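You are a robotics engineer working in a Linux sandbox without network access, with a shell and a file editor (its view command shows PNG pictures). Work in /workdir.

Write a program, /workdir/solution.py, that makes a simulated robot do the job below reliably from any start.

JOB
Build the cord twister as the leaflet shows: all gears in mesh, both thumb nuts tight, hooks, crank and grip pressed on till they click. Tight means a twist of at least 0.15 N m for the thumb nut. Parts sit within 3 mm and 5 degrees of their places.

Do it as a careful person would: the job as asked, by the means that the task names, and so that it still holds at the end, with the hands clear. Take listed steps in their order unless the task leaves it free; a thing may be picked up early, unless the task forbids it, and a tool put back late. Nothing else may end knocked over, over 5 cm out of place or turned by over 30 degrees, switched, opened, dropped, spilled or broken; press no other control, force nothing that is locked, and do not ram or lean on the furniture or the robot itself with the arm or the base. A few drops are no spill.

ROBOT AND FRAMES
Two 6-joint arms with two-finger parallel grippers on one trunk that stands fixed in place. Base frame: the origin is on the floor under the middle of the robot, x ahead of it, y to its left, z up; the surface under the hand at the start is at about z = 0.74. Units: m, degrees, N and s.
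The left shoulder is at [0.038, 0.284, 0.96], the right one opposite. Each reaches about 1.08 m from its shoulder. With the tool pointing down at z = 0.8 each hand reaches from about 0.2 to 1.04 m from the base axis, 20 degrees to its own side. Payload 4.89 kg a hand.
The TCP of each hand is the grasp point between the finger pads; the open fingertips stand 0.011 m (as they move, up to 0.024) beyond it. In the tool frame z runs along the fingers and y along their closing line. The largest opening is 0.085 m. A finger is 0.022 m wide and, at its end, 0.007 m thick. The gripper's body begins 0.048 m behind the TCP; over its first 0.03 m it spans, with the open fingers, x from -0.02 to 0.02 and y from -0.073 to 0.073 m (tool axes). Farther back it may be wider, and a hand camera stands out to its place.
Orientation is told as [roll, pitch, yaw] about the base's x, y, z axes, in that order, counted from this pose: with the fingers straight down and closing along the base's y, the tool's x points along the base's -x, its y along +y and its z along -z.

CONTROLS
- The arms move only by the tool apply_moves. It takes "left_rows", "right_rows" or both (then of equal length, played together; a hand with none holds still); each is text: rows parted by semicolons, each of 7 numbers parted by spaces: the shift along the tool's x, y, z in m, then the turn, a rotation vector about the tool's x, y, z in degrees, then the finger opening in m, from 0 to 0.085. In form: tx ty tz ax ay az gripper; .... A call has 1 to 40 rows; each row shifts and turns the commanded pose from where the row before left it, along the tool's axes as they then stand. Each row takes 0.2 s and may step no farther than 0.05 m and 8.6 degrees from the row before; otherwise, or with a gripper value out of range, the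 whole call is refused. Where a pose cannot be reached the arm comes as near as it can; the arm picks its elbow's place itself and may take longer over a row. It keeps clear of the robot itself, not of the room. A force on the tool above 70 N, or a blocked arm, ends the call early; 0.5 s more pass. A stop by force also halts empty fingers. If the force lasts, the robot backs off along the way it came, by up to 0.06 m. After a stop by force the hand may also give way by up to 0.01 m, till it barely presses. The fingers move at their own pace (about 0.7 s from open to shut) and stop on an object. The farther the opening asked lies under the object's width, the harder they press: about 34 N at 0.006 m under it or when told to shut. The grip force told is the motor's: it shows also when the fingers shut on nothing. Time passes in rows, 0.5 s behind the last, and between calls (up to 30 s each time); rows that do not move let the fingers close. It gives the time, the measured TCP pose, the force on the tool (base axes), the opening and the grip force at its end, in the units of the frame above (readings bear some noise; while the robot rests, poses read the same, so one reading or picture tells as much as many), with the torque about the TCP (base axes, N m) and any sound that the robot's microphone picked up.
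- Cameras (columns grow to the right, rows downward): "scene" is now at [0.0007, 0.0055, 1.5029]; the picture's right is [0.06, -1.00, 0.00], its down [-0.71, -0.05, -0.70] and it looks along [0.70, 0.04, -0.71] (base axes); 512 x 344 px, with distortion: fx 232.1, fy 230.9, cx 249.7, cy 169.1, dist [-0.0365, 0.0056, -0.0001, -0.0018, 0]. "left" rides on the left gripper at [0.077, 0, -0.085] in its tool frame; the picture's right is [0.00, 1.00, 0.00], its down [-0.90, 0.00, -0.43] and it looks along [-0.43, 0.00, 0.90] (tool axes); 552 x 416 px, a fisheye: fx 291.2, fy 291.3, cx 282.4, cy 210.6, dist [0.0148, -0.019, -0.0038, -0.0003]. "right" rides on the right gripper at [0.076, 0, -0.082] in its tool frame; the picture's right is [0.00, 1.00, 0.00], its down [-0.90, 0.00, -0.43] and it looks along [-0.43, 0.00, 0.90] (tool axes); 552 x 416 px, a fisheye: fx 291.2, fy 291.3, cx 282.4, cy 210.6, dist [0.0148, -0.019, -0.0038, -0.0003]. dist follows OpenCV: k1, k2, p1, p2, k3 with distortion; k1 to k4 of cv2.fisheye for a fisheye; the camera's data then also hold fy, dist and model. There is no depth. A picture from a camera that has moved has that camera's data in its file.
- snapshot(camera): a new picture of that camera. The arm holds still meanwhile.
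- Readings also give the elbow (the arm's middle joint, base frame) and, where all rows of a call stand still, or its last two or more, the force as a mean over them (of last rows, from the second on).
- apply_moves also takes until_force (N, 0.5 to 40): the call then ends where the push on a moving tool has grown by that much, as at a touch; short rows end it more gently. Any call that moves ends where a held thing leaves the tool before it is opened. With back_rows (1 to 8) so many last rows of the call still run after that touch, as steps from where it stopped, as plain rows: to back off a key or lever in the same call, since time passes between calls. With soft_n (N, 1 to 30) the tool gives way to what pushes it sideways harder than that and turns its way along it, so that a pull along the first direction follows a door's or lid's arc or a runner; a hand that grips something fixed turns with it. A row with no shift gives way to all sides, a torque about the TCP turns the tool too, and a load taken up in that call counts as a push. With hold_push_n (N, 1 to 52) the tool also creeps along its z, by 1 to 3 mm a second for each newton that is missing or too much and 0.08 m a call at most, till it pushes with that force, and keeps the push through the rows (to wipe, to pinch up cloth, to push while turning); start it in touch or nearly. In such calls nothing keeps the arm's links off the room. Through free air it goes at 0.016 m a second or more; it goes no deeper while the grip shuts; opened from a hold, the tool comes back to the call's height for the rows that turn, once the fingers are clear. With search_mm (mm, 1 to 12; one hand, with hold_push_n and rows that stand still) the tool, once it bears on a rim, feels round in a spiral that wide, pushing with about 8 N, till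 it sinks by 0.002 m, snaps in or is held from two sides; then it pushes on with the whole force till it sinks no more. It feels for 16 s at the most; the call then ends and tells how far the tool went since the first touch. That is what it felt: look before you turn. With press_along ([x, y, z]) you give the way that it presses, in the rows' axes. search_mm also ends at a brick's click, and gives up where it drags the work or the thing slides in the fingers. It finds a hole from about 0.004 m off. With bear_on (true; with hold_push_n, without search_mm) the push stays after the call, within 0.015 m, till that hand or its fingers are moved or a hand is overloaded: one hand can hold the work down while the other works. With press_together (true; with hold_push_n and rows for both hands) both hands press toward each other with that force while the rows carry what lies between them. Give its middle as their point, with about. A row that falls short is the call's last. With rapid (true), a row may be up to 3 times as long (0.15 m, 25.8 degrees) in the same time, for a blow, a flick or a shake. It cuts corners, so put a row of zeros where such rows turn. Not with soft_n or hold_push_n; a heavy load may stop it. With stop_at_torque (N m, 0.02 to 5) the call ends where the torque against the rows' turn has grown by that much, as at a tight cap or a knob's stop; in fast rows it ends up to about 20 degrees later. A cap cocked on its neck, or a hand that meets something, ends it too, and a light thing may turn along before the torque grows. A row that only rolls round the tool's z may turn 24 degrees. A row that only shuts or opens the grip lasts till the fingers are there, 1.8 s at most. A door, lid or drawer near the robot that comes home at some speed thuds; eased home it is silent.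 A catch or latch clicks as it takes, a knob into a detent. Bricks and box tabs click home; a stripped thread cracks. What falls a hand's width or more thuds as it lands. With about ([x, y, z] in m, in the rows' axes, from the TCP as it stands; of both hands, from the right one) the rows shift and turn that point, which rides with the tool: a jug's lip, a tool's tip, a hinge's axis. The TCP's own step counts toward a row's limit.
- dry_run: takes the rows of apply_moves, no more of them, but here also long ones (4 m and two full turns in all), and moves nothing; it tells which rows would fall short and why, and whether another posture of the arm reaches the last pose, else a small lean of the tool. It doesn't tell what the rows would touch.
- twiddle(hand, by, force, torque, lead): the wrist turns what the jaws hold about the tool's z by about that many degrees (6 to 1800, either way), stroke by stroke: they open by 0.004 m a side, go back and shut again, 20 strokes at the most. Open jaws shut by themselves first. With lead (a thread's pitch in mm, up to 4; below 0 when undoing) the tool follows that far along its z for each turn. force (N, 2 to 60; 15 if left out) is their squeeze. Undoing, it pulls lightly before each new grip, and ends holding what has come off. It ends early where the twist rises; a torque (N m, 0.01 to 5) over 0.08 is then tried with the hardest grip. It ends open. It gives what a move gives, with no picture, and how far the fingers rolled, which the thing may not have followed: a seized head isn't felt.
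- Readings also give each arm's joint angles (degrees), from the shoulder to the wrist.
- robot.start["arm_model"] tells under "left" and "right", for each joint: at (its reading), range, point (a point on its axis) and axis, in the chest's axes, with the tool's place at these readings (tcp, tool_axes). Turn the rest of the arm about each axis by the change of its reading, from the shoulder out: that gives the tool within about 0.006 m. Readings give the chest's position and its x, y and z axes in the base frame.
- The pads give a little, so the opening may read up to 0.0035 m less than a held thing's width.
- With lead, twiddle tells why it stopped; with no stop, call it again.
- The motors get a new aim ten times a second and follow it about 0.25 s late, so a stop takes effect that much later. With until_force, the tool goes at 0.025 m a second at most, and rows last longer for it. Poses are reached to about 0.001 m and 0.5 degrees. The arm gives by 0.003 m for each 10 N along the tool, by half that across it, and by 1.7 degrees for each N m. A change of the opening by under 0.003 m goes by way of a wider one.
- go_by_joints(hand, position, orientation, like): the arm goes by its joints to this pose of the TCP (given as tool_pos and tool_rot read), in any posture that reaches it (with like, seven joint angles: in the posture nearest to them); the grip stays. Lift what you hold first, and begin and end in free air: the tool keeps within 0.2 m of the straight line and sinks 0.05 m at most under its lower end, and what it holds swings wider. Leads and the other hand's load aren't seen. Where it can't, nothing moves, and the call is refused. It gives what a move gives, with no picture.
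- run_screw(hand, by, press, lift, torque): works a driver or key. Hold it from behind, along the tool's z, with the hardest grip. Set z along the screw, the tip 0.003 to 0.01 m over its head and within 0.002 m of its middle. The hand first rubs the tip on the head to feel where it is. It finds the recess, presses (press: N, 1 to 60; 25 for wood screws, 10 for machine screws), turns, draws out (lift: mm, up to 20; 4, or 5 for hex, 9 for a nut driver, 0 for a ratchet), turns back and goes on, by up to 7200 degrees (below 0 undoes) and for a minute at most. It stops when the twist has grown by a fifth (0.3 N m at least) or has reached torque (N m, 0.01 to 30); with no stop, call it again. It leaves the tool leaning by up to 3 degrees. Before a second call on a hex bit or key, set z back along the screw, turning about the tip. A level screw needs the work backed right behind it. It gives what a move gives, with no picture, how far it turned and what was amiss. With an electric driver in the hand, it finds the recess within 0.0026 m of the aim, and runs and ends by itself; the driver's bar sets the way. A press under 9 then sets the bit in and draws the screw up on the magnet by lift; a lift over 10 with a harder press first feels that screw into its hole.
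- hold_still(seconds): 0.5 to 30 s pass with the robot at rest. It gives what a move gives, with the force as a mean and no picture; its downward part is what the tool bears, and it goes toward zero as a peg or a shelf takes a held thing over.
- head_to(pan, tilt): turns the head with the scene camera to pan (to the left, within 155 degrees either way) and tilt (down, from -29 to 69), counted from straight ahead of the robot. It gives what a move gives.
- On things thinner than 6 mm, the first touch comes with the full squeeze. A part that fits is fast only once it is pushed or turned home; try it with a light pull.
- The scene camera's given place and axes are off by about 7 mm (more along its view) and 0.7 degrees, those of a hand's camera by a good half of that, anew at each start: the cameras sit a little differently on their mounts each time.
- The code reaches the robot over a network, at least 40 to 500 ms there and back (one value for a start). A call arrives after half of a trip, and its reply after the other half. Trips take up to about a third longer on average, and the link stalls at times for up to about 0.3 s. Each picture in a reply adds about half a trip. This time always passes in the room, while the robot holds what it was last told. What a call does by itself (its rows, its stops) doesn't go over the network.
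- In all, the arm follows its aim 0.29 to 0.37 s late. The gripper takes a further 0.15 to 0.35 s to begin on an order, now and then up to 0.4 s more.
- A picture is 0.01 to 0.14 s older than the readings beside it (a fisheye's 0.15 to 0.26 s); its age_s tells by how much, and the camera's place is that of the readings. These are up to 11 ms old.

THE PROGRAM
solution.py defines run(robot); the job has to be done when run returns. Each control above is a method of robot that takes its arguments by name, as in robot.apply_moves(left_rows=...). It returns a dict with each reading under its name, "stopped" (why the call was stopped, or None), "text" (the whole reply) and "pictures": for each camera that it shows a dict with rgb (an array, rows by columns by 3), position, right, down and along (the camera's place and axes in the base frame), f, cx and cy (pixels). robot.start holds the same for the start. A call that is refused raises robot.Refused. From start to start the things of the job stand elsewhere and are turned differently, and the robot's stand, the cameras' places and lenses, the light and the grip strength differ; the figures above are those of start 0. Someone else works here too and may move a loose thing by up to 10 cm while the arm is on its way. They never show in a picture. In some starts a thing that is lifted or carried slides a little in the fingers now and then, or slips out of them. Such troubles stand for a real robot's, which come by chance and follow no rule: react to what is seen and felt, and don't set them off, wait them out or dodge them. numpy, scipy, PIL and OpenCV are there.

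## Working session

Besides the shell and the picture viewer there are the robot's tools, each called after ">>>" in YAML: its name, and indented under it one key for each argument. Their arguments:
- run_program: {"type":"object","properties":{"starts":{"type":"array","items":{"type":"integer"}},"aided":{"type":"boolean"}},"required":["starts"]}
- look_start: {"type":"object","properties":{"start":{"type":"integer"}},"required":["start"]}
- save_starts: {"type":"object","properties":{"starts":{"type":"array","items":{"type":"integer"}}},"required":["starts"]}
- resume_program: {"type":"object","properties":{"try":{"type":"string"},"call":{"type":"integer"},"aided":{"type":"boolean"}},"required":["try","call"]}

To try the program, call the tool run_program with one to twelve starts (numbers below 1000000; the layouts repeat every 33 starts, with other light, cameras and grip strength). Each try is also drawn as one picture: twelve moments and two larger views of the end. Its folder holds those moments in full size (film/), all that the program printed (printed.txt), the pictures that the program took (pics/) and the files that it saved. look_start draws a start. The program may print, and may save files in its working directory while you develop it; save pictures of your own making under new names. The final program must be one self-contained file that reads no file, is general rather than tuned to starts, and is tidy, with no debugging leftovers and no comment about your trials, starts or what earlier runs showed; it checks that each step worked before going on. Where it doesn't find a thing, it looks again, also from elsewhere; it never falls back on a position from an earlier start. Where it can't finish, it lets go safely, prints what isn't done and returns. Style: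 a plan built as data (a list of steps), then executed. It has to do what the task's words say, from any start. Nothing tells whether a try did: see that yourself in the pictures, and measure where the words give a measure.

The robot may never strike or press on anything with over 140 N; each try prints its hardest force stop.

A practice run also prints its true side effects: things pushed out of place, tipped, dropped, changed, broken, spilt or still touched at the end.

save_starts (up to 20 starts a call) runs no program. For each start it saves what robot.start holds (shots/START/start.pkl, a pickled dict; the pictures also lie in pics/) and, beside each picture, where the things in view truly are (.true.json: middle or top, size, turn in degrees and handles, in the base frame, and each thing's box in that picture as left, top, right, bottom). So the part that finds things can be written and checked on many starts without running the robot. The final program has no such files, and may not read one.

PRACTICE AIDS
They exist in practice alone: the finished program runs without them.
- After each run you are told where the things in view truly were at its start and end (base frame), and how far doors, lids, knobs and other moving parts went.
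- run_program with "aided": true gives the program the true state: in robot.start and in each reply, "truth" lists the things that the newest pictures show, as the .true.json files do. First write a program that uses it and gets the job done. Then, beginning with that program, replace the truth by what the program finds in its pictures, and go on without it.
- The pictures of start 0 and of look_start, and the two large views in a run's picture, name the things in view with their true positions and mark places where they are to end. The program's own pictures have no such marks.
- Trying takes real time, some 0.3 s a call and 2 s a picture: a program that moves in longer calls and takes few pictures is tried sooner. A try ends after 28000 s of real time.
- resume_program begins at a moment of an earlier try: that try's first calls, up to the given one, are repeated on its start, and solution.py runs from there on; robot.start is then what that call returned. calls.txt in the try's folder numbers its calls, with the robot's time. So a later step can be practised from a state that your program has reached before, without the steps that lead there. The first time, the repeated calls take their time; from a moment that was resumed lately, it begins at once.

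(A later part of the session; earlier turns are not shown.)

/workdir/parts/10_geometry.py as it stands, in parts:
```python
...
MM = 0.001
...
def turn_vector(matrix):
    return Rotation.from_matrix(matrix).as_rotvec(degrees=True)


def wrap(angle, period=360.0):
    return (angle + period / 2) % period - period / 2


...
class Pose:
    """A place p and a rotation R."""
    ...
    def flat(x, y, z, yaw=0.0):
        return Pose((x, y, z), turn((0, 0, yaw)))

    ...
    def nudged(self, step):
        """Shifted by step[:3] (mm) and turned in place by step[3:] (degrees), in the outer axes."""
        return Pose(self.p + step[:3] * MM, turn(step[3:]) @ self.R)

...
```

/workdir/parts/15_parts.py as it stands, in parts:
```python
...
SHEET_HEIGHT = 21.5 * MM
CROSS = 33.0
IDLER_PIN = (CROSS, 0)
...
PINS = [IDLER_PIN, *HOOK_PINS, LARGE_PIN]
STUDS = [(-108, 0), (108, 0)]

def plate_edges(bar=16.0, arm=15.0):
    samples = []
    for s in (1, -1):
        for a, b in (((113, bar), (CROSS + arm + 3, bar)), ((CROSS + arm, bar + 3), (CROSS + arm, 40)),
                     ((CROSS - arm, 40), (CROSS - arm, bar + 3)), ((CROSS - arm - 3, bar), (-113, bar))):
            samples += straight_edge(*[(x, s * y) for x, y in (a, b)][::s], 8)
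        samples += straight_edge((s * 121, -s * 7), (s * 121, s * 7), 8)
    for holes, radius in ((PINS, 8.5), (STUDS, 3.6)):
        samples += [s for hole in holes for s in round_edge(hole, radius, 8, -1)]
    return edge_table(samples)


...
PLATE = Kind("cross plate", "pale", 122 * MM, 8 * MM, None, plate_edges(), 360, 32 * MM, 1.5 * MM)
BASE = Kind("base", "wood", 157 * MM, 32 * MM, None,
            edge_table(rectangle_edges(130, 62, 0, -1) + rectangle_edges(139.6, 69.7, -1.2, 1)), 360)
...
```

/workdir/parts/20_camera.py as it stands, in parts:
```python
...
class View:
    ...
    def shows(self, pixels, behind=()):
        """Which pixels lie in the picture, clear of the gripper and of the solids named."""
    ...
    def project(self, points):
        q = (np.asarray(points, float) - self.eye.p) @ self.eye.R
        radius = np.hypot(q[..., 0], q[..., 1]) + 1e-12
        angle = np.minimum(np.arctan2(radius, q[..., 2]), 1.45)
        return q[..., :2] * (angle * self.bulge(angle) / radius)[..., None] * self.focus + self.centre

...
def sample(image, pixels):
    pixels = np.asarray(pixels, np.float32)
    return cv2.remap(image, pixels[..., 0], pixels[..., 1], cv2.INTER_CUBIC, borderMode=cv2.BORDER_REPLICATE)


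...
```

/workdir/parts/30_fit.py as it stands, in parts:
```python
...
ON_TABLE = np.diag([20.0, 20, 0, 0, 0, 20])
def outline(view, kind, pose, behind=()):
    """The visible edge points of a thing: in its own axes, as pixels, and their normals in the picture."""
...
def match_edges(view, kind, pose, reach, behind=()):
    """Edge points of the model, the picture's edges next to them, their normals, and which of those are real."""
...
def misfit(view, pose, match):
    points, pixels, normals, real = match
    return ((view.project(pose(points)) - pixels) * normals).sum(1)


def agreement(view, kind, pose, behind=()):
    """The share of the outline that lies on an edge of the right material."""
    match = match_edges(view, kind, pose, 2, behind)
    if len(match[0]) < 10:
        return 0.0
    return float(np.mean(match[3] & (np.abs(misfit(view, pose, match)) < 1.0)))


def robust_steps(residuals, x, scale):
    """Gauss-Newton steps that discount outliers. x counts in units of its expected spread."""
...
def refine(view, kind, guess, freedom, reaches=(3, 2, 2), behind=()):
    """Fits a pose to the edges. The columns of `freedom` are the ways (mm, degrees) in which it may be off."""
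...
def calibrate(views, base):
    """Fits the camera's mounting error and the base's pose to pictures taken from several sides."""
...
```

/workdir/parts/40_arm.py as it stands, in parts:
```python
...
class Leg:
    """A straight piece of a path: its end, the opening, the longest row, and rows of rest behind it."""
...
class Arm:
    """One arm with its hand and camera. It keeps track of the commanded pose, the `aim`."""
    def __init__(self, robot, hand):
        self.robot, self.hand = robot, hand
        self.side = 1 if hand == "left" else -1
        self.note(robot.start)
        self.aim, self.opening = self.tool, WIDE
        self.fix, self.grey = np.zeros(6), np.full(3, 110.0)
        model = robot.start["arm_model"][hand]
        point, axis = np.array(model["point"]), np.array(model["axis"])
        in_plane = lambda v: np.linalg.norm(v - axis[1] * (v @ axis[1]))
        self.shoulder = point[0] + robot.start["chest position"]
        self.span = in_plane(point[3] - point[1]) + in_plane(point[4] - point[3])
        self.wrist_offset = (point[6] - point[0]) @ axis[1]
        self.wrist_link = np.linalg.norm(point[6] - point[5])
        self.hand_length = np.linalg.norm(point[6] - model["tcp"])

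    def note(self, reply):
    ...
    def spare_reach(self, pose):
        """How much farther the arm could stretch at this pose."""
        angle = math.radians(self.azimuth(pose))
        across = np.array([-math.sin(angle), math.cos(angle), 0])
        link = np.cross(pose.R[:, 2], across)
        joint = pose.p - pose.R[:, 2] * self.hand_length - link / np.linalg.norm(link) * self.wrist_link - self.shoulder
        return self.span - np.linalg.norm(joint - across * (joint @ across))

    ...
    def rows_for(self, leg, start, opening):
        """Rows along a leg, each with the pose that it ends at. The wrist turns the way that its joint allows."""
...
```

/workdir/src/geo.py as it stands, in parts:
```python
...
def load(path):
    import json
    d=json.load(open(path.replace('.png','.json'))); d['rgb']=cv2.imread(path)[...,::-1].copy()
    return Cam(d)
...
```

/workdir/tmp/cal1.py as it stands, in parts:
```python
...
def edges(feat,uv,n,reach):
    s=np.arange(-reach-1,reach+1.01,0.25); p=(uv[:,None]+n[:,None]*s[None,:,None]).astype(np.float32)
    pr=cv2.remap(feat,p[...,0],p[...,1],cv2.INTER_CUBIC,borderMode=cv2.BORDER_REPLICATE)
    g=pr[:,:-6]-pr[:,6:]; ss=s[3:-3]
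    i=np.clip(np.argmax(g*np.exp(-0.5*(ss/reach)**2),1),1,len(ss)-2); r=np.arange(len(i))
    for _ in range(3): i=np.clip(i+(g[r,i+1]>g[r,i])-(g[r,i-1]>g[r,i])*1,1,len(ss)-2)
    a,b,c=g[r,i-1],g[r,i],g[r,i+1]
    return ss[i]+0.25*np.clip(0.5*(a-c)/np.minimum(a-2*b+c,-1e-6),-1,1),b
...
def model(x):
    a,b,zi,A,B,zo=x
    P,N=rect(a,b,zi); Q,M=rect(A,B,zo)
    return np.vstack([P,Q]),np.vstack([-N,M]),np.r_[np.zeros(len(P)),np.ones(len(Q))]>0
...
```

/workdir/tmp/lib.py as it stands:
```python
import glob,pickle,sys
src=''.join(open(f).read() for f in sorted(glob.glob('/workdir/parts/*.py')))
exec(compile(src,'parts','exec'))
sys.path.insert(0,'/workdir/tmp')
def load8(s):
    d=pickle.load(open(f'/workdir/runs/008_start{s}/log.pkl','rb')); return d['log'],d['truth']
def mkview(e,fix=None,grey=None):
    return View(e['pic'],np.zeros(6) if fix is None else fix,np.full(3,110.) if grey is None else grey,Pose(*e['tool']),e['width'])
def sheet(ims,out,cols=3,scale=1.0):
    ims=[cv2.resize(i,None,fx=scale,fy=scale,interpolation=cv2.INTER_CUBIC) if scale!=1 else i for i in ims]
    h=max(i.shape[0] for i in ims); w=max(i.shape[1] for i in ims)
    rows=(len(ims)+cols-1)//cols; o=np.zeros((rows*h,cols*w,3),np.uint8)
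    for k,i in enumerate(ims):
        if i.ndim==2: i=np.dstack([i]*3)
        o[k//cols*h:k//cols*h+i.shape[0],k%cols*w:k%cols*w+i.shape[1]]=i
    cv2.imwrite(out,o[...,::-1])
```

View /workdir/tmp/m.png

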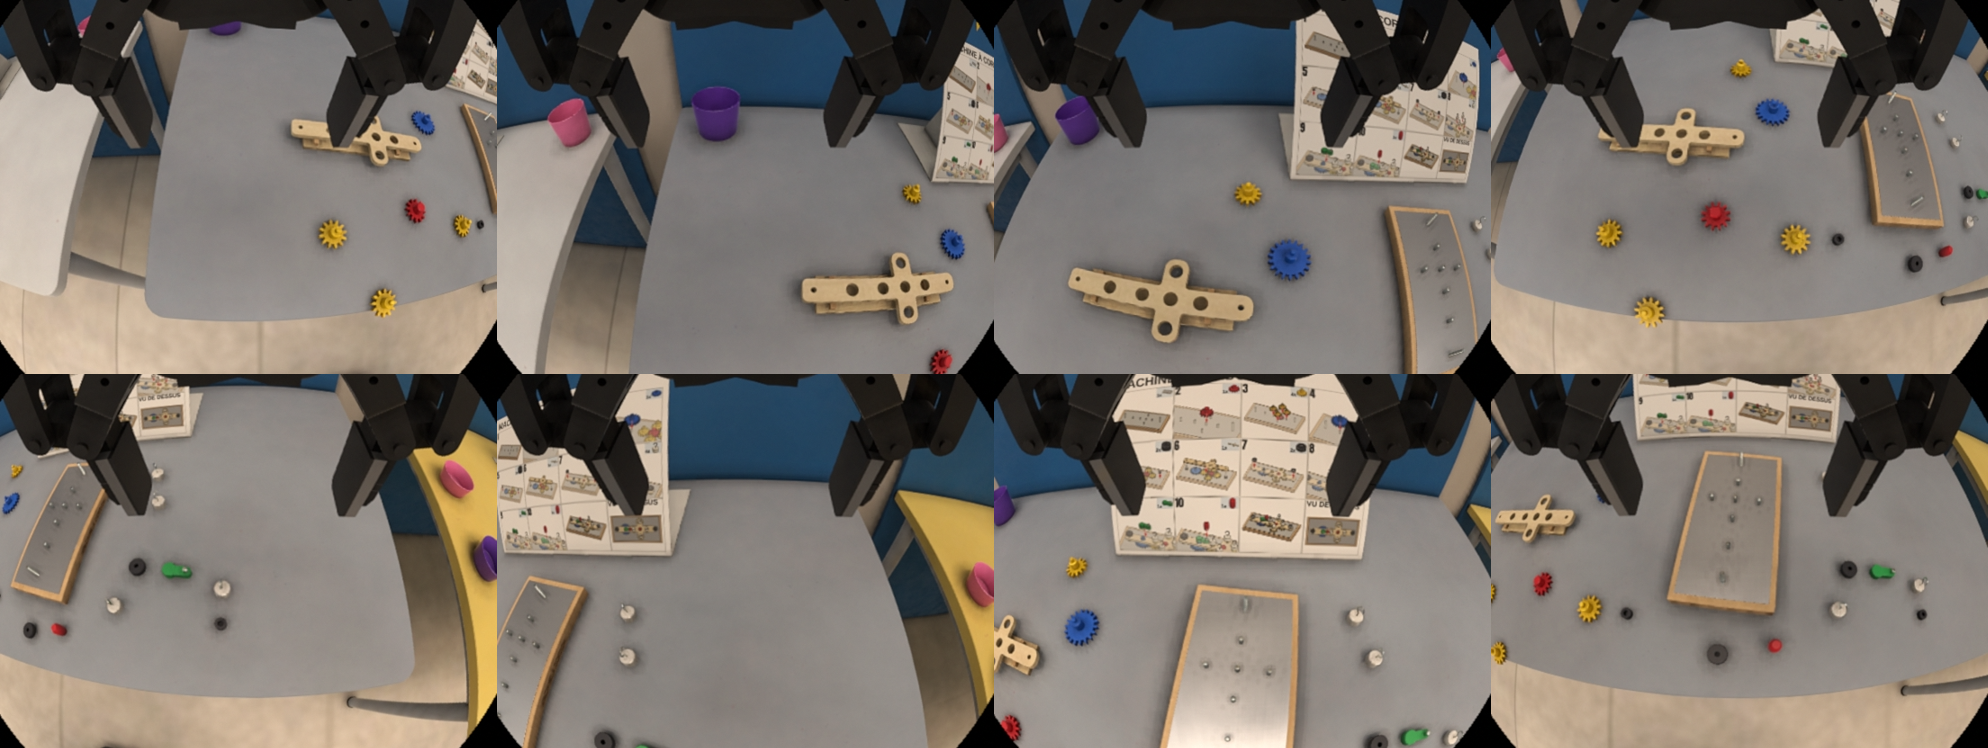

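```bash
cd /workdir && cat > tmp/a2.py <<'E'
exec(open('/workdir/tmp/lib.py').read())
import time
np.set_printoptions(precision=2,suppress=True,linewidth=200)
def table_grey(entries):
    out=[]
    for e in entries:
        v=mkview(e)
        g=np.stack(np.meshgrid(np.arange(0.62,1.0,0.01),np.arange(-0.6,0.5,0.01)),-1).reshape(-1,2)
        P=np.c_[g,np.full(len(g),0.74)]
        px=v.project(P); ok=v.shows(px)
        k=np.round(px[ok]).astype(int)
        out.append(e['pic']['rgb'][k[:,1],k[:,0]])
    return np.median(np.concatenate(out),0),[np.median(o,0) for o in out]
res={}
for s in (0,2,4,6,9,12):
    log,truth=load8(s)
    b=[t for t in truth if t['name']=='twister base'][0]
    for h in ('left','right'):
        grey,each=table_grey([e for e in log if e['hand']==h and e['tag']=='survey'])
        _,each2=table_grey([e for e in log if e['hand']==h and e['tag']=='cal'])
        views=[mkview(e,None,grey) for e in log if e['hand']==h and e['tag']=='cal']
        t=time.time()
        fix,pose,q=calibrate(views,Pose.flat(b['centre'][0]+0.004,b['centre'][1]-0.003,0.7615,b['yaw']+1))
        print(s,h,grey,[int(x[1]) for x in each+each2],'fix',fix,'pose',(pose.p-[*b['centre'][:2],0.74])*1000,round(wrap(pose.yaw-b['yaw']),2),'q',[round(agreement(v,BASE,pose),2) for v in views],round(time.time()-t,1))
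        res[s,h]=(grey,fix,pose.p,pose.R)
pickle.dump(res,open('/workdir/tmp/cal8.pkl','wb'))
E
python3 tmp/a2.py
```

```text
0 left [117. 115. 113.] [121, 112, 116, 112, 126, 111, 115, 115, 107] fix [ 5.    1.03  0.11 -0.07 -0.29  0.28] pose [-0.66  0.67 22.99] -0.47 q [1.0, 0.99, 1.0, 1.0, 0.96] 0.8
0 right [119. 118. 116.] [121, 111, 118, 121, 124, 121, 115, 113, 120] fix [ -0.25   2.3  -12.55  -0.21   0.14  -0.09] pose [ 0.57  0.44 21.59] 0.03 q [1.0, 0.99, 1.0, 1.0, 1.0] 0.8
2 left [157. 157. 159.] [154, 158, 156, 160, 167, 154, 162, 156, 147] fix [ 0.26  0.14  0.28 -0.07  0.02  0.07] pose [-0.91 -0.63 21.79] -0.26 q [1.0, 0.99, 0.99, 0.99, 1.0] 0.7
2 right [152. 153. 157.] [153, 145, 160, 155, 156, 168, 162, 161, 156] fix [-3.83 -0.   -1.23 -0.46  0.4  -0.49] pose [-0.12  0.53 21.76] 0.03 q [1.0, 0.99, 0.99, 1.0, 0.99] 0.7
4 left [133. 128. 125.] [134, 122, 124, 128, 131, 141, 126, 122, 123] fix [-0.56  3.86  0.05  0.12 -0.17  0.02] pose [-0.34 -0.68 21.9 ] 0.32 q [0.99, 0.99, 0.98, 1.0, 1.0] 0.7
4 right [141. 134. 128.] [139, 131, 145, 131, 135, 141, 133, 145, 139] fix [-1.72  1.63  5.45 -0.22  0.53 -0.33] pose [-1.04  0.17 22.38] 0.26 q [1.0, 0.98, 0.99, 1.0, 0.99] 0.8
6 left [159. 157. 157.] [159, 149, 152, 161, 165, 175, 154, 171, 152] fix [-2.74  2.08 -4.56  0.21  0.51  0.07] pose [ 0.59 -0.13 21.86] 0.07 q [1.0, 0.99, 1.0, 1.0, 1.0] 0.7
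6 right [164. 165. 166.] [172, 180, 168, 159, 161, 155, 154, 162, 153] fix [ 2.35 -2.6   1.46 -0.12  0.16 -0.33] pose [-0.22  0.52 22.3 ] 0.11 q [0.99, 0.99, 0.99, 1.0, 0.99] 0.8
9 left [161. 160. 163.] [152, 158, 159, 176, 177, 167, 162, 188, 156] fix [ 0.24 -3.21 -4.96 -0.52  0.27  0.06] pose [-1.09  0.63 21.74] 0.08 q [1.0, 0.98, 0.99, 1.0, 1.0] 0.7
9 right [157. 160. 168.] [164, 157, 166, 157, 151, 163, 142, 158, 154] fix [-1.98 -1.57  3.92  0.09  0.08  0.05] pose [ 0.37  0.24 21.51] -0.06 q [1.0, 0.99, 0.99, 1.0, 0.99] 0.8
12 left [191. 189. 182.] [184, 184, 200, 189, 188, 205, 205, 191, 165] fix [ 5.84  1.95 -0.62 -0.11  0.19  0.19] pose [-0.93 -0.75 22.03] -0.31 q [1.0, 0.98, 0.99, 0.99, 0.98] 0.7
12 right [137. 142. 141.] [145, 143, 151, 139, 144, 139, 137, 144, 154] fix [ 6.24 -3.57 -2.09 -0.46  0.2  -0.21] pose [-0.12  0.23 23.  ] -0.15 q [1.0, 0.99, 1.0, 0.99, 0.97] 0.7
```

```bash
cd /workdir && cat > tmp/a3.py <<'E'
exec(open('/workdir/tmp/lib.py').read())
res=pickle.load(open('/workdir/tmp/cal8.pkl','rb'))
def ortho(v,pose,us,vs,z):
    U,V=np.meshgrid(us,vs); P=pose(np.stack([U,V,np.full(U.shape,z)],-1)*MM)
    px=v.project(P); return sample(v.rgb,px), v.shows(px)
ims=[]
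us=np.arange(-145,145,0.2); vs=np.arange(-50,50,0.2)
for z in (0,9,31):
    acc=[]
    for s in (0,2,4,6,9,12):
        log,truth=load8(s)
        for h in ('left','right'):
            grey,fix,p,R=res[s,h]
            for e in log:
                if e['hand']==h and e['tag']=='cal':
                    im,ok=ortho(mkview(e,fix,grey),Pose(p,R),us,vs,z)
                    im=im/ (cv2.GaussianBlur(im,(0,0),40)+1e-3)
                    im[~ok]=np.nan; acc.append(im[::1,::1].astype(np.float16))
    acc=np.array(acc,np.float32)
    m=np.nanmean(acc,0)
    im=np.clip((m-1)*300+128,0,255).astype(np.uint8).copy()
    for (u,w) in PINS+STUDS:
        cv2.circle(im,(int((u+145)*5*16),int((w+50)*5*16)),15*16,(255,0,0),1,cv2.LINE_AA,4)
    ims.append(im)
sheet(ims,'/workdir/tmp/m.png',1)
E
python3 tmp/a3.py
```

```text
(no output)
```

View /workdir/tmp/m.png

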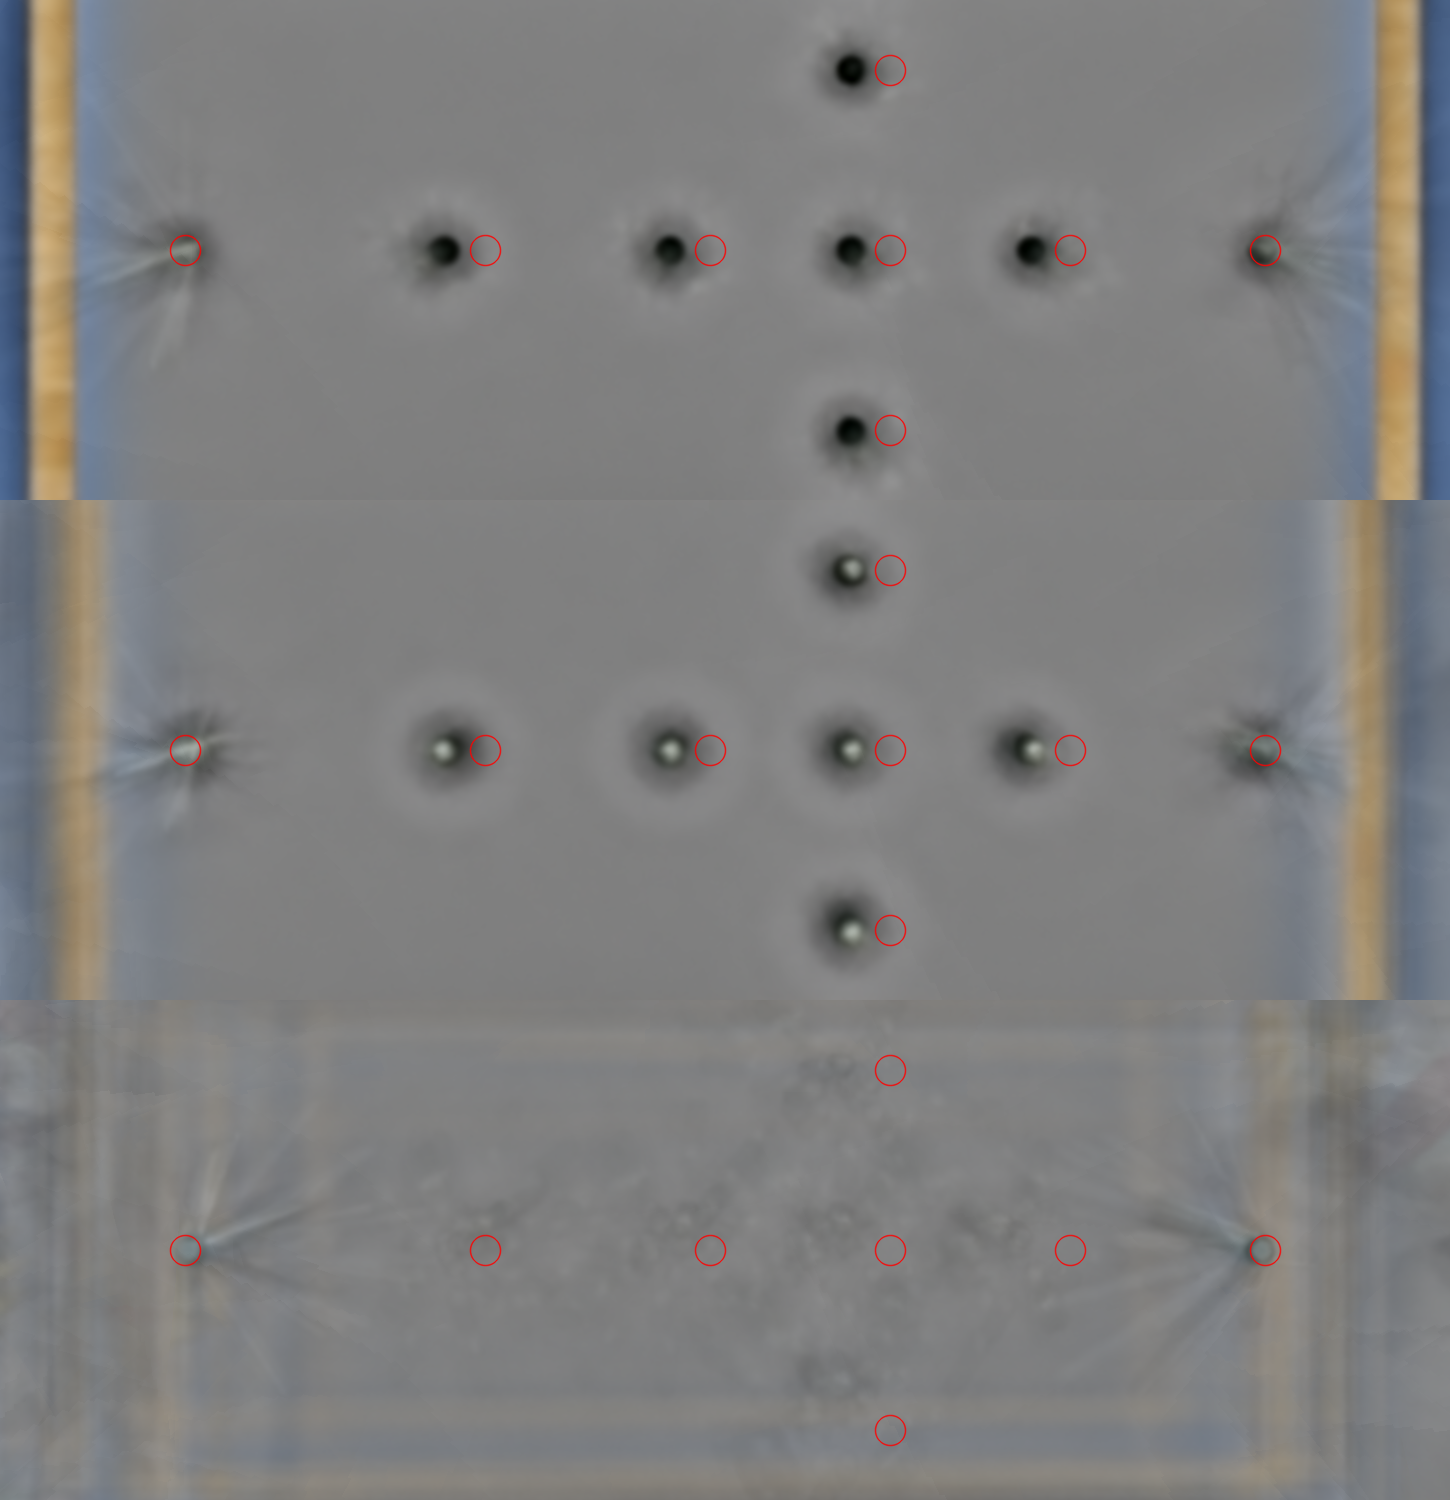

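```bash
cd /workdir && sed -i 's/^CROSS = 33.0/CROSS = 25.0/' parts/15_parts.py && cat > tmp/a4.py <<'E'
exec(open('/workdir/tmp/lib.py').read())
np.set_printoptions(precision=2,suppress=True,linewidth=200)
res=pickle.load(open('/workdir/tmp/cal8.pkl','rb'))
def ortho(v,pose,us,vs,z):
    U,V=np.meshgrid(us,vs); P=pose(np.stack([U,V,np.full(U.shape,z)],-1)*MM)
    px=v.project(P); return sample(v.rgb,px), v.shows(px)
# pins
us=np.arange(-8,8.01,0.1)
V=[]
for s in (0,2,4,6,9,12):
    log,truth=load8(s)
    for h in ('left','right'):
        grey,fix,p,R=res[s,h]
        V+=[(mkview(e,fix,grey),Pose(p,R)) for e in log if e['hand']==h and e['tag']=='cal']
tiles=[]
for z in (0,6,7,8,9,10,11):
  row=[]
  for pin in PINS:
    acc=[]
    for v,pose in V:
        im,ok=ortho(v,pose,us+pin[0],us+pin[1],z); im=im.mean(2); im=im/np.median(im); im[~ok]=np.nan; acc.append(im)
    m=np.nanmean(acc,0)
    g=cv2.GaussianBlur(m.astype(np.float32),(0,0),8)-cv2.GaussianBlur(m.astype(np.float32),(0,0),20)
    if z==0: g=-cv2.GaussianBlur(m.astype(np.float32),(0,0),12)
    k=np.unravel_index(np.argmax(g[50:110,50:110]),(60,60)); row.append((round(pin[0]+us[50+k[1]],1),round(pin[1]+us[50+k[0]],1),round(float(g[50:110,50:110].max()),3)))
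    tiles.append(np.clip((m-1)*300+140,0,255).astype(np.uint8))
  print(z,[tuple(map(float,r)) for r in row])
sheet(tiles,'/workdir/tmp/m.png',6)
# plate
ims=[]
us=np.arange(-135,135,0.2); vs=np.arange(-60,60,0.2)
acc=[]
for s in (0,2,4,6,9,12):
    log,truth=load8(s); grey,fix,p,R=res[s,'left']
    t=[t for t in truth if t['name']=='cross plate'][0]
    for e in log:
        if e['tag']=='plate':
            v=mkview(e,fix,grey)
            pose,q=refine(v,PLATE,Pose.flat(*t['centre'][:2],0.756,t['yaw']),ON_TABLE,(6,4,3,2))
            print(s,(pose.p[:2]-t['centre'][:2])*1000,round(pose.yaw-t['yaw'],2),round(q,2))
            im,ok=ortho(v,pose,us,vs,8); im[~ok]=np.nan; acc.append(im)
m=np.nanmean(acc,0)
im=np.clip(m*130,0,255).astype(np.uint8).copy()
for p in PLATE.edges[0]/MM: cv2.circle(im,(int((p[0]+135)*5*16),int((p[1]+60)*5*16)),16,(255,0,0),-1,cv2.LINE_AA,4)
sheet([im,np.clip(np.nan_to_num(acc[2])*130,0,255).astype(np.uint8)],'/workdir/tmp/m2.png',1)
E
python3 tmp/a4.py
```

```text
0 [(24.8, -0.3, -0.669), (-11.0, -0.4, -0.681), (60.8, -0.1, -0.656), (24.9, 35.9, -0.662), (24.9, -35.8, -0.631), (-55.7, -0.1, -0.675)]
6 [(25.6, 0.3, 0.013), (-11.0, 0.3, 0.024), (62.1, 0.4, 0.009), (25.8, 37.2, 0.027), (22.0, -39.0, 0.001), (-57.0, 0.3, 0.021)]
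7 [(25.4, 0.1, 0.035), (-11.0, 0.2, 0.044), (61.8, 0.1, 0.033), (25.5, 36.8, 0.049), (25.4, -36.3, 0.013), (-56.8, 0.2, 0.042)]
8 [(25.3, -0.0, 0.075), (-11.0, 0.1, 0.082), (61.8, -0.1, 0.072), (25.4, 36.5, 0.086), (25.3, -36.4, 0.053), (-56.6, -0.0, 0.079)]
9 [(25.4, -0.2, 0.131), (-10.9, -0.1, 0.139), (61.7, -0.2, 0.124), (25.3, 36.3, 0.14), (25.4, -36.4, 0.114), (-56.5, -0.1, 0.135)]
10 [(25.4, -0.3, 0.184), (-10.8, -0.2, 0.194), (61.6, -0.3, 0.174), (25.3, 36.0, 0.195), (25.4, -36.4, 0.173), (-56.2, -0.2, 0.192)]
11 [(25.3, -0.4, 0.2), (-10.8, -0.4, 0.21), (61.4, -0.4, 0.19), (25.3, 35.7, 0.218), (25.3, -36.3, 0.191), (-56.0, -0.3, 0.216)]
0 [-0.24  0.99] -0.49 0.75
0 [0.29 1.71] -0.26 0.55
0 [0.46 1.4 ] -0.26 0.63
0 [-0.16  2.28] -0.28 0.65
2 [-1.03 -0.53] 0.02 0.67
2 [-0.93 -0.22] 0.01 0.64
2 [-1.08 -0.53] 0.1 0.71
2 [-1.17 -0.39] 0.02 0.69
4 [ 0.83 -1.31] -0.29 0.85
4 [ 0.87 -1.24] -0.38 1.0
4 [ 0.86 -1.36] -0.51 0.96
4 [ 0.04 -1.27] -0.43 0.78
6 [ 0.89 -1.3 ] -0.13 0.73
6 [ 1.   -1.19] -0.03 0.98
6 [ 2.04 -1.23] -0.17 0.95
6 [ 0.88 -1.08] 0.33 0.77
9 [-0.14 -0.12] -0.14 0.97
9 [-0.3   0.29] -0.15 0.99
9 [-0.27  0.55] -0.26 0.94
9 [-0.43  0.49] -0.06 0.75
12 [7.61 0.65] -4.27 0.62
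12 [1.   1.45] -0.39 0.9
12 [-0.46 -0.54] -0.5 0.78
12 [-6.63 -0.17] 3.43 0.62
```

View /workdir/tmp/m2.png

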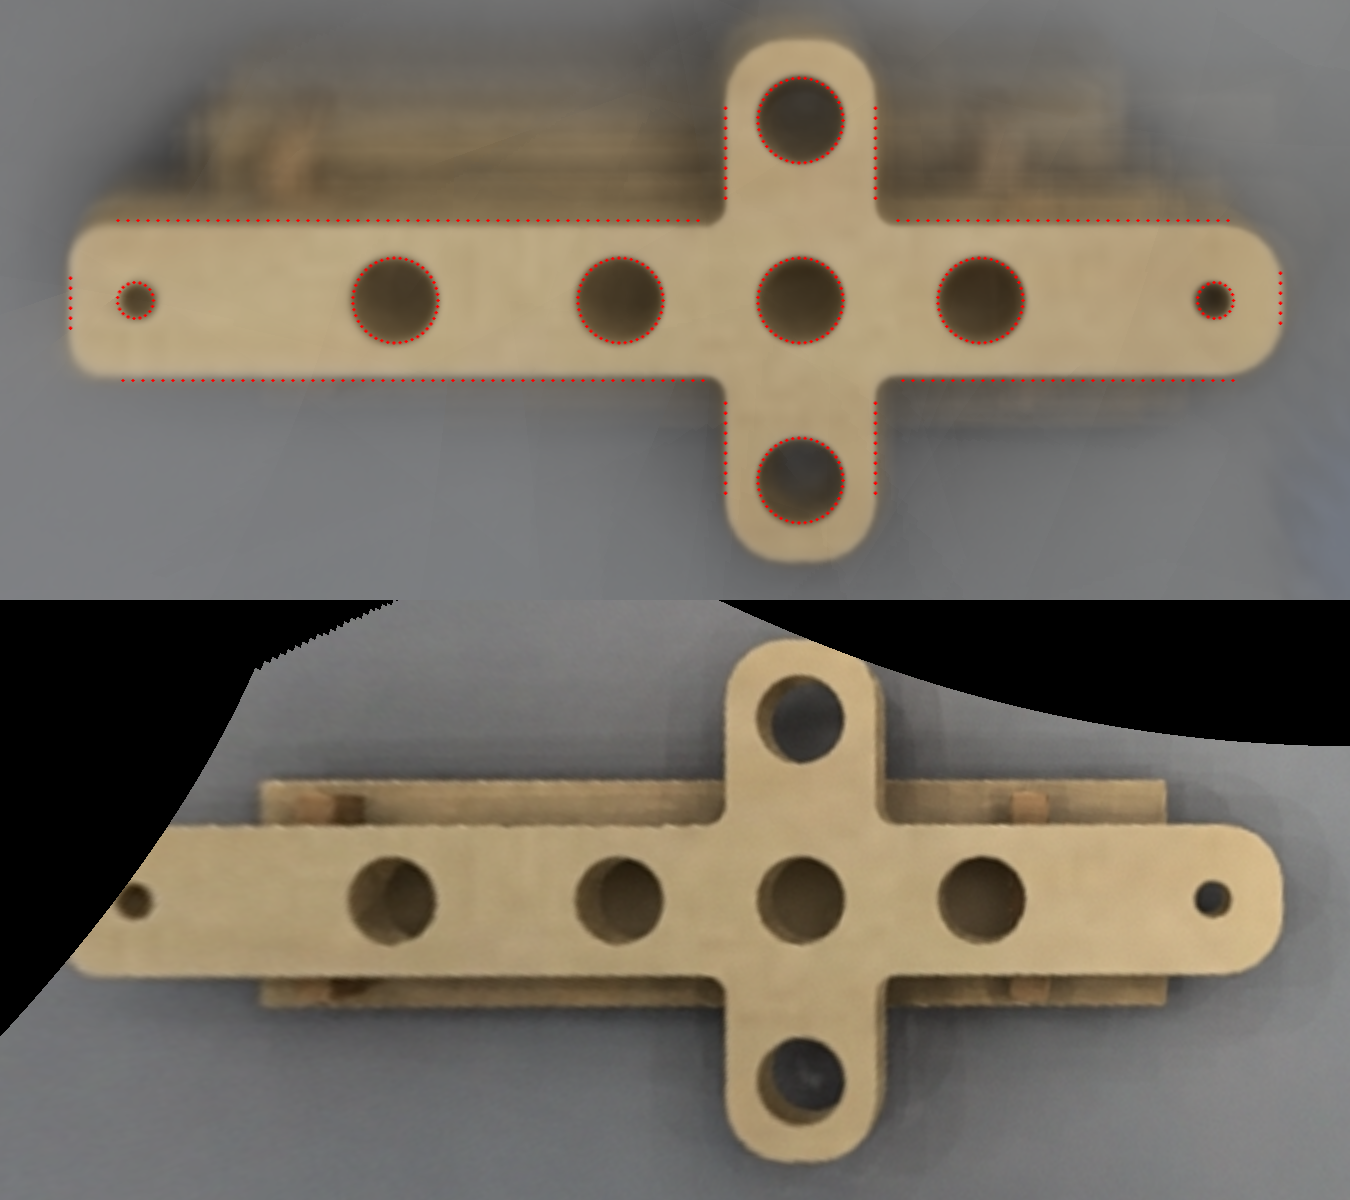

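```bash
cd /workdir && sed -i 's/def plate_edges(bar=16.0, arm=15.0)/def plate_edges(bar=15.0, arm=15.0)/' parts/15_parts.py && cat > tmp/a5.py <<'E'
exec(open('/workdir/tmp/lib.py').read())
np.set_printoptions(precision=2,suppress=True,linewidth=200)
res=pickle.load(open('/workdir/tmp/cal8.pkl','rb'))
allh=[]; ims=[]
for s in (0,2,4,6,9,12):
    log,truth=load8(s); grey,fix,p,R=res[s,'left']
    t=[t for t in truth if t['name']=='cross plate'][0]
    views=[mkview(e,fix,grey) for e in log if e['tag']=='plate']
    g=Pose.flat(*t['centre'][:2],0.756,t['yaw']); F=np.diag([10.,10,10,3,3,10]); x=np.zeros(6)
    for reach in (3,3,2,2):
        M=[match_edges(v,PLATE,g.nudged(F@x),reach) for v in views]
        x=robust_steps(lambda y:np.concatenate([misfit(v,g.nudged(F@y),m)[m[3]] for v,m in zip(views,M)]),x,0.25*reach)
    pose=g.nudged(F@x)
    print(s,t['centre'],t['yaw'],t['tilt'],F@x,[round(agreement(v,PLATE,pose),2) for v in views])
    hs=[]
    for c in PINS+STUDS:
        def r(y):
            out=[]
            for v,(P,px,n,real) in zip(views,M):
                d=P[:,:2]/MM-c; rr=np.linalg.norm(d,axis=1); k=(rr<9)&real
                Q=P[k].copy(); Q[:,:2]+=(y[:2]+y[2]*d[k]/rr[k,None])*MM
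                out.append(((v.project(pose(Q))-px[k])*n[k]).sum(1))
            return np.concatenate(out)
        hs.append(least_squares(r,np.zeros(3),loss='cauchy',f_scale=0.4).x+[*c,8.5 if c in PINS else 3.6])
    allh.append(hs)
    if s in (0,12):
      for v in views:
        im=cv2.resize(np.clip(v.rgb*130,0,255).astype(np.uint8),None,fx=2,fy=2)
        for q in outline(v,PLATE,pose)[1]: cv2.circle(im,tuple(((q+.5)*2*16-8).astype(int)),12,(255,0,0),-1,cv2.LINE_AA,4)
        ims.append(im[:600,100:1000])
print(np.mean(allh,0)); print(np.std(allh,0))
sheet(ims,'/workdir/tmp/m.png',4,0.55)
E
python3 tmp/a5.py
```

```text
0 [0.912, 0.259, 0.76] -94.0 0 [ 0.16  1.2   0.98  0.19 -0.16 -0.41] [0.88, 0.92, 0.93, 0.79]
2 [0.912, 0.19, 0.76] -82.0 0 [-1.18 -0.52  0.26  0.07  0.25  0.08] [0.86, 0.92, 0.94, 0.95]
4 [0.848, 0.221, 0.76] -95.0 0 [ 0.14 -1.18  0.41  0.02  0.01 -0.34] [0.99, 0.99, 0.99, 0.98]
6 [0.987, 0.199, 0.76] -89.0 0 [ 1.   -1.15  0.08  0.15  0.    0.15] [0.99, 0.99, 0.98, 0.98]
9 [0.966, 0.162, 0.76] -105.0 0 [-0.43  0.38  0.01 -0.01  0.01 -0.18] [0.98, 0.99, 0.97, 0.98]
12 [0.96, 0.318, 0.76] -83.0 0 [-0.56 -1.18  1.06  0.22  0.11 -0.09] [0.59, 0.96, 0.97, 0.45]
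[[  25.05   -0.06    8.61]
 [ -11.02   -0.03    8.61]
 [  61.09    0.04    8.56]
 [  25.08   35.91    8.58]
 [  25.    -36.01    8.63]
 [ -56.07    0.04    8.52]
 [-107.34    0.12    3.57]
 [ 107.08    0.05    3.39]]
[[0.13 0.1  0.14]
 [0.19 0.03 0.18]
 [0.09 0.09 0.17]
 [0.18 0.23 0.17]
 [0.02 0.12 0.12]
 [0.19 0.04 0.26]
 [0.35 0.29 0.36]
 [0.18 0.16 0.18]]
```

View /workdir/tmp/m.png

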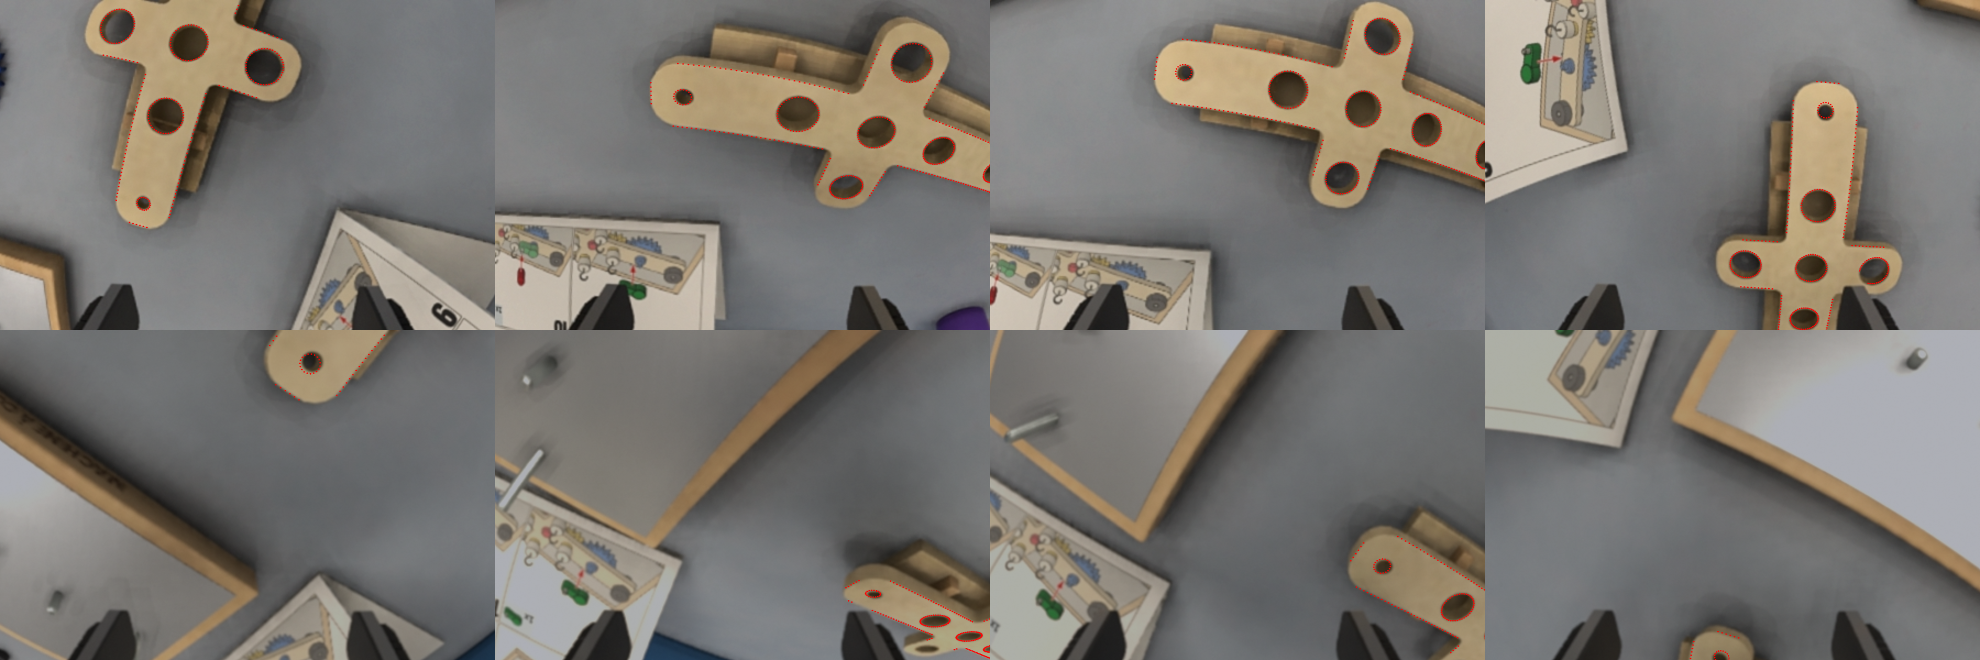

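```bash
cd /workdir && cat > tmp/a6.py <<'E'
exec(open('/workdir/tmp/lib.py').read())
np.set_printoptions(precision=3,suppress=True,linewidth=200)
for s in (12,0,6):
  log,truth=load8(s)
  print([ (t['name'],t['centre'],t['yaw']) for t in truth if t['name'] in('cross plate','twister base')])
  for e in log:
    if e['hand']=='left': print(e['tag'],e['aim'][0],(e['tool'][0]-e['aim'][0])*1000,turn_vector(e['tool'][1]@e['aim'][1].T),e['stopped'])
E
python3 tmp/a6.py; grep -n "" runs/008_start12/calls.txt | sed -n 18,32p | cut -c1-200
```

```text
[('twister base', [0.887, 0.06, 0.766], 174.0), ('cross plate', [0.96, 0.318, 0.76], -83.0)]
survey [0.68 0.42 1.  ] [4.6 0.7 1.1] [0. 0. 0.] None
survey [0.86 0.42 1.  ] [ 0.7 -3.2  2. ] [ 0.  -0.   0.1] None
survey [0.86 0.12 1.  ] [ 1.  -1.8  3.8] [ 0. -0.  0.] None
survey [0.68 0.12 1.  ] [ 0.9 -0.5  1.2] [-0.1 -0.2  0.1] None
cal [0.872 0.038 0.875] [ 0.373 -1.873 -1.5  ] [0.172 0.246 0.064] None
cal [0.876 0.079 0.876] [-0.475 -1.549 -0.136] [-0.264  0.057 -0.121] None
cal [0.92  0.051 0.846] [-5.43   1.909  2.34 ] [-1.052 -3.025 -4.837] None
cal [0.924 0.081 0.908] [-10.14  -24.485 -56.13 ] [  1.187 -12.905 -46.623] None
cal [0.886 0.068 0.878] [ -2.721   5.998 -64.839] [  1.273 -13.08  -46.259] None
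plate [0.966 0.284 0.84 ] [  38.609 -158.324  -27.26 ] [-10.949 -12.84   29.046] None
plate [0.958 0.318 0.847] [  22.556 -166.4    -37.886] [-10.863 -12.983  28.974] None
plate [0.994 0.318 0.84 ] [  17.3  -148.5   -31.46] [-11.05  -12.8    29.042] None
plate [0.966 0.352 0.84 ] [   5.709 -167.476  -42.26 ] [-11.018 -13.067  28.852] None
[('twister base', [0.778, -0.05, 0.766], -90.0), ('cross plate', [0.912, 0.259, 0.76], -94.0)]
survey [0.68 0.42 1.  ] [-1.1  0.4  1.4] [0. 0. 0.] None
survey [0.86 0.42 1.  ] [-1.4  1.2 -0.3] [-0.   0.2  0.1] None
survey [0.86 0.12 1.  ] [-0.8  0.2  1.4] [-0.   0.2  0.1] None
survey [0.68 0.12 1.  ] [1.3 1.6 4. ] [0.1 0.  0.1] None
cal [ 0.759 -0.069  0.875] [0.832 0.248 0.1  ] [ 0.068  0.213 -0.075] None
cal [ 0.77  -0.03   0.876] [-0.1    1.167  0.864] [-0.126  0.049 -0.117] None
cal [ 0.809 -0.064  0.846] [0.338 0.156 1.84 ] [-0.091  0.041 -0.075] None
cal [ 0.818 -0.035  0.908] [ -3.572 -10.612 -21.93 ] [  0.528  -3.686 -16.027] None
cal [ 0.779 -0.042  0.878] [ -1.97    0.589 -25.139] [  0.852  -3.708 -16.225] None
plate [0.918 0.225 0.84 ] [ 39.609 -77.224  -6.36 ] [-1.296 -4.196  5.87 ] None
plate [0.91  0.259 0.847] [ 34.956 -78.4    -8.586] [-1.375 -3.989  5.881] None
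plate [0.947 0.259 0.84 ] [ 31.6  -74.1   -5.76] [-1.334 -6.686  6.195] None
plate [0.918 0.293 0.84 ] [ 26.609 -75.976  -9.46 ] [-1.406 -6.581  6.128] None
[('twister base', [0.876, -0.116, 0.766], -80.0), ('cross plate', [0.987, 0.199, 0.76], -89.0)]
survey [0.68 0.42 1.  ] [ 0.9 -0.3  0.9] [0. 0. 0.] None
survey [0.86 0.42 1.  ] [0.9 0.1 0.7] [-0.096 -0.1    0.074] None
survey [0.86 0.12 1.  ] [ 0.8 -1.2  0.1] [ 0.  -0.1  0.1] None
survey [0.68 0.12 1.  ] [ 0.3 -0.6  0.3] [ 0.  -0.1  0. ] None
cal [ 0.836 -0.121  0.875] [-22.059  32.571  17.   ] [-0.178 -0.243 18.601] None
cal [ 0.869 -0.096  0.876] [-32.113  41.715  17.264] [-0.044 -0.128 18.344] None
cal [ 0.857 -0.098  0.846] [-30.159  38.298  16.04 ] [-0.277 -0.234 18.601] None
cal [ 0.852 -0.063  0.908] [-41.331  34.767  16.37 ] [-0.222 -0.007 18.436] None
cal [ 0.847 -0.089  0.878] [-35.338  38.996  18.861] [-2.5   -0.519 11.823] None
plate [0.979 0.169 0.84 ] [-90.821  58.523   8.14 ] [-2.642 -0.227 11.587] None
plate [0.985 0.199 0.847] [-96.144  59.1     7.814] [-2.501 -0.489 11.91 ] None
plate [0.987 0.207 0.84 ] [-98.089  59.163   6.64 ] [-2.382 -0.341 11.496] None
plate [0.993 0.233 0.84 ] [-103.291   60.024    6.14 ] [-2.341 -0.435 11.81 ] None
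18:18 26.6 s apply_moves
19:19 26.7 s snapshot
20:20 30.3 s apply_moves
21:21 30.4 s snapshot
22:22 34.2 s apply_moves
23:23 34.3 s snapshot
24:24 36.1 s apply_moves
25:25 36.2 s snapshot
26:26 39.4 s apply_moves
27:27 39.5 s snapshot
28:28 40.7 s apply_moves
29:29 43.7 s apply_moves
30:30 45.4 s apply_moves
31:31 45.5 s snapshot
32:32 47.5 s apply_moves
```

```bash
cd /workdir && cat > tmp/a7.py <<'E'
exec(open('/workdir/tmp/lib.py').read())
np.set_printoptions(precision=4,suppress=True,linewidth=200)
class R: pass
for s in (0,6,12,2,4,9):
  r=R(); r.start=pickle.load(open(f'/workdir/shots/{s}/start.pkl','rb'))
  log,truth=load8(s)
  if s==0:
    m=r.start['arm_model']['left']
    for k in m: print(k,np.array(m[k]))
  for h in ('left','right'):
    a=Arm(r,h); L=[e for e in log if e['hand']==h]
    for e0,e1 in zip(L,L[1:]):
        d=np.linalg.norm(e1['tool'][0]-e1['aim'][0])
        rows=a.rows_for(Leg(Pose(*e1['aim'])),Pose(*e0['aim']),0.085)
        sp=[a.spare_reach(p)*1000 for _,p in rows]
        if d>0.005 or min(sp)<25: print(s,h,e1['tag'],round(d*1000),np.round(sp),'at tool',round(a.spare_reach(Pose(*e1['tool']))*1000,1))
        if d>0.01: break
E
python3 tmp/a7.py; cat runs/008_start12/printed.txt | head
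```

```text
at [  9.29  19.61   0.    86.35 105.96  90.     9.3 ]
range [[-170.  170.]
 [ -95.  112.]
 [   0.    0.]
 [   2.  164.]
 [ -66.  273.]
 [-170.  170.]
 [-175.  175.]]
point [[0.06   0.42   0.    ]
 [0.0377 0.2838 0.    ]
 [0.0377 0.2838 0.    ]
 [0.1997 0.3901 0.4003]
 [0.5716 0.3292 0.2925]
 [0.5511 0.2039 0.2925]
 [0.6498 0.1877 0.1925]]
axis [[ 0.      0.     -1.    ]
 [ 0.1615  0.9869  0.    ]
 [ 0.      0.      0.    ]
 [ 0.1615  0.9869  0.    ]
 [-0.1615 -0.9869  0.    ]
 [ 0.9869 -0.1615  0.    ]
 [ 0.      0.0001  1.    ]]
slides [False False False False False False False]
tcp [0.6498 0.1877 0.0505]
tool_axes [[-1.      0.      0.    ]
 [ 0.      1.     -0.0001]
 [ 0.     -0.0001 -1.    ]]
0 left cal 25 [73. 70. 67. 65. 63. 61. 61.] at tool 65.1
0 right survey 6 [283. 250. 217. 182.] at tool 182.4
6 left cal 43 [241. 229. 217. 204. 191. 178. 165. 151. 137. 123. 109.  94.  80.  65.  50.  35.  20.] at tool 56.3
6 right cal 47 [59. 54. 50. 45. 41. 37. 34.] at tool 59.2
12 left cal 6 [118. 110. 100.  90.  80.  69.  57.  44.  32.] at tool 45.5
12 left cal 62 [29. 26. 23. 21. 19. 17. 17.] at tool 46.7
12 right cal 38 [255. 234. 213. 190. 168. 144. 121.  96.  72.  47.  22.] at tool 56.0
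2 left cal 25 [242. 230. 219. 207. 195. 183. 170. 157. 144. 131. 118. 104.  90.  76.  62.  48.  34.] at tool 55.4
2 right cal 28 [76. 72. 67. 62. 58. 54. 51.] at tool 66.4
4 left cal 49 [241. 230. 218. 205. 192. 179. 166. 152. 137. 123. 108.  93.  78.  63.  47.  31.  15.] at tool 55.8
9 left cal 47 [241. 230. 217. 205. 192. 179. 165. 151. 137. 123. 108.  93.  78.  63.  48.  32.  16.] at tool 56.1
1.8000000000000114 [-0.0002 -0.0001 -0.0004]
```

```bash
cd /workdir && python3 - <<'E'
import re
p='parts/40_arm.py'; s=open(p).read()
s=s.replace('''        self.wrist_link = np.linalg.norm(point[6] - point[5])
        self.hand_length = np.linalg.norm(point[6] - model["tcp"])
''','''        self.wrist_link = abs((point[6] - point[5]) @ axis[5])
        self.hand_length = abs((point[5] - model["tcp"]) @ axis[6])
''')
open(p,'w').write(s)
E
python3 tmp/a7.py | tail -12
```

```text
6 right cal 47 [  4.  -4. -12. -20. -27. -33. -38.] at tool 1.3
12 left cal 2 [167. 158. 148. 138. 128. 117. 107.  96.  85.  74.  62.  51.  39.  27.  15.] at tool 12.6
12 left cal 2 [ 15.  17.  22.  28.  36.  45.  57.  69.  82.  96. 110.] at tool 110.4
12 left cal 6 [102.  91.  78.  64.  49.  33.  16.  -2. -19.] at tool 0.5
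12 left cal 62 [-26. -32. -37. -43. -47. -50. -52.] at tool 0.1
12 right cal 38 [180. 162. 142. 123. 102.  81.  59.  37.  14.  -9. -32.] at tool 0.6
2 left cal 25 [167. 157. 147. 136. 126. 115. 104.  92.  80.  69.  56.  44.  32.  19.   6.  -7. -20.] at tool 0.1
2 right cal 28 [ 21.  13.   5.  -3. -10. -16. -21.] at tool 1.1
4 left cal 49 [166. 156. 146. 135. 123. 112.  99.  87.  74.  61.  48.  34.  20.   6.  -9. -24. -39.] at tool 0.2
4 right cal 1 [64. 56. 48. 40. 32. 26. 20.] at tool 20.0
9 left cal 47 [166. 156. 145. 134. 123. 111.  99.  86.  74.  61.  47.  34.  20.   6.  -8. -23. -38.] at tool 0.5
9 right cal 1 [56. 47. 39. 31. 24. 18. 12.] at tool 11.8
```

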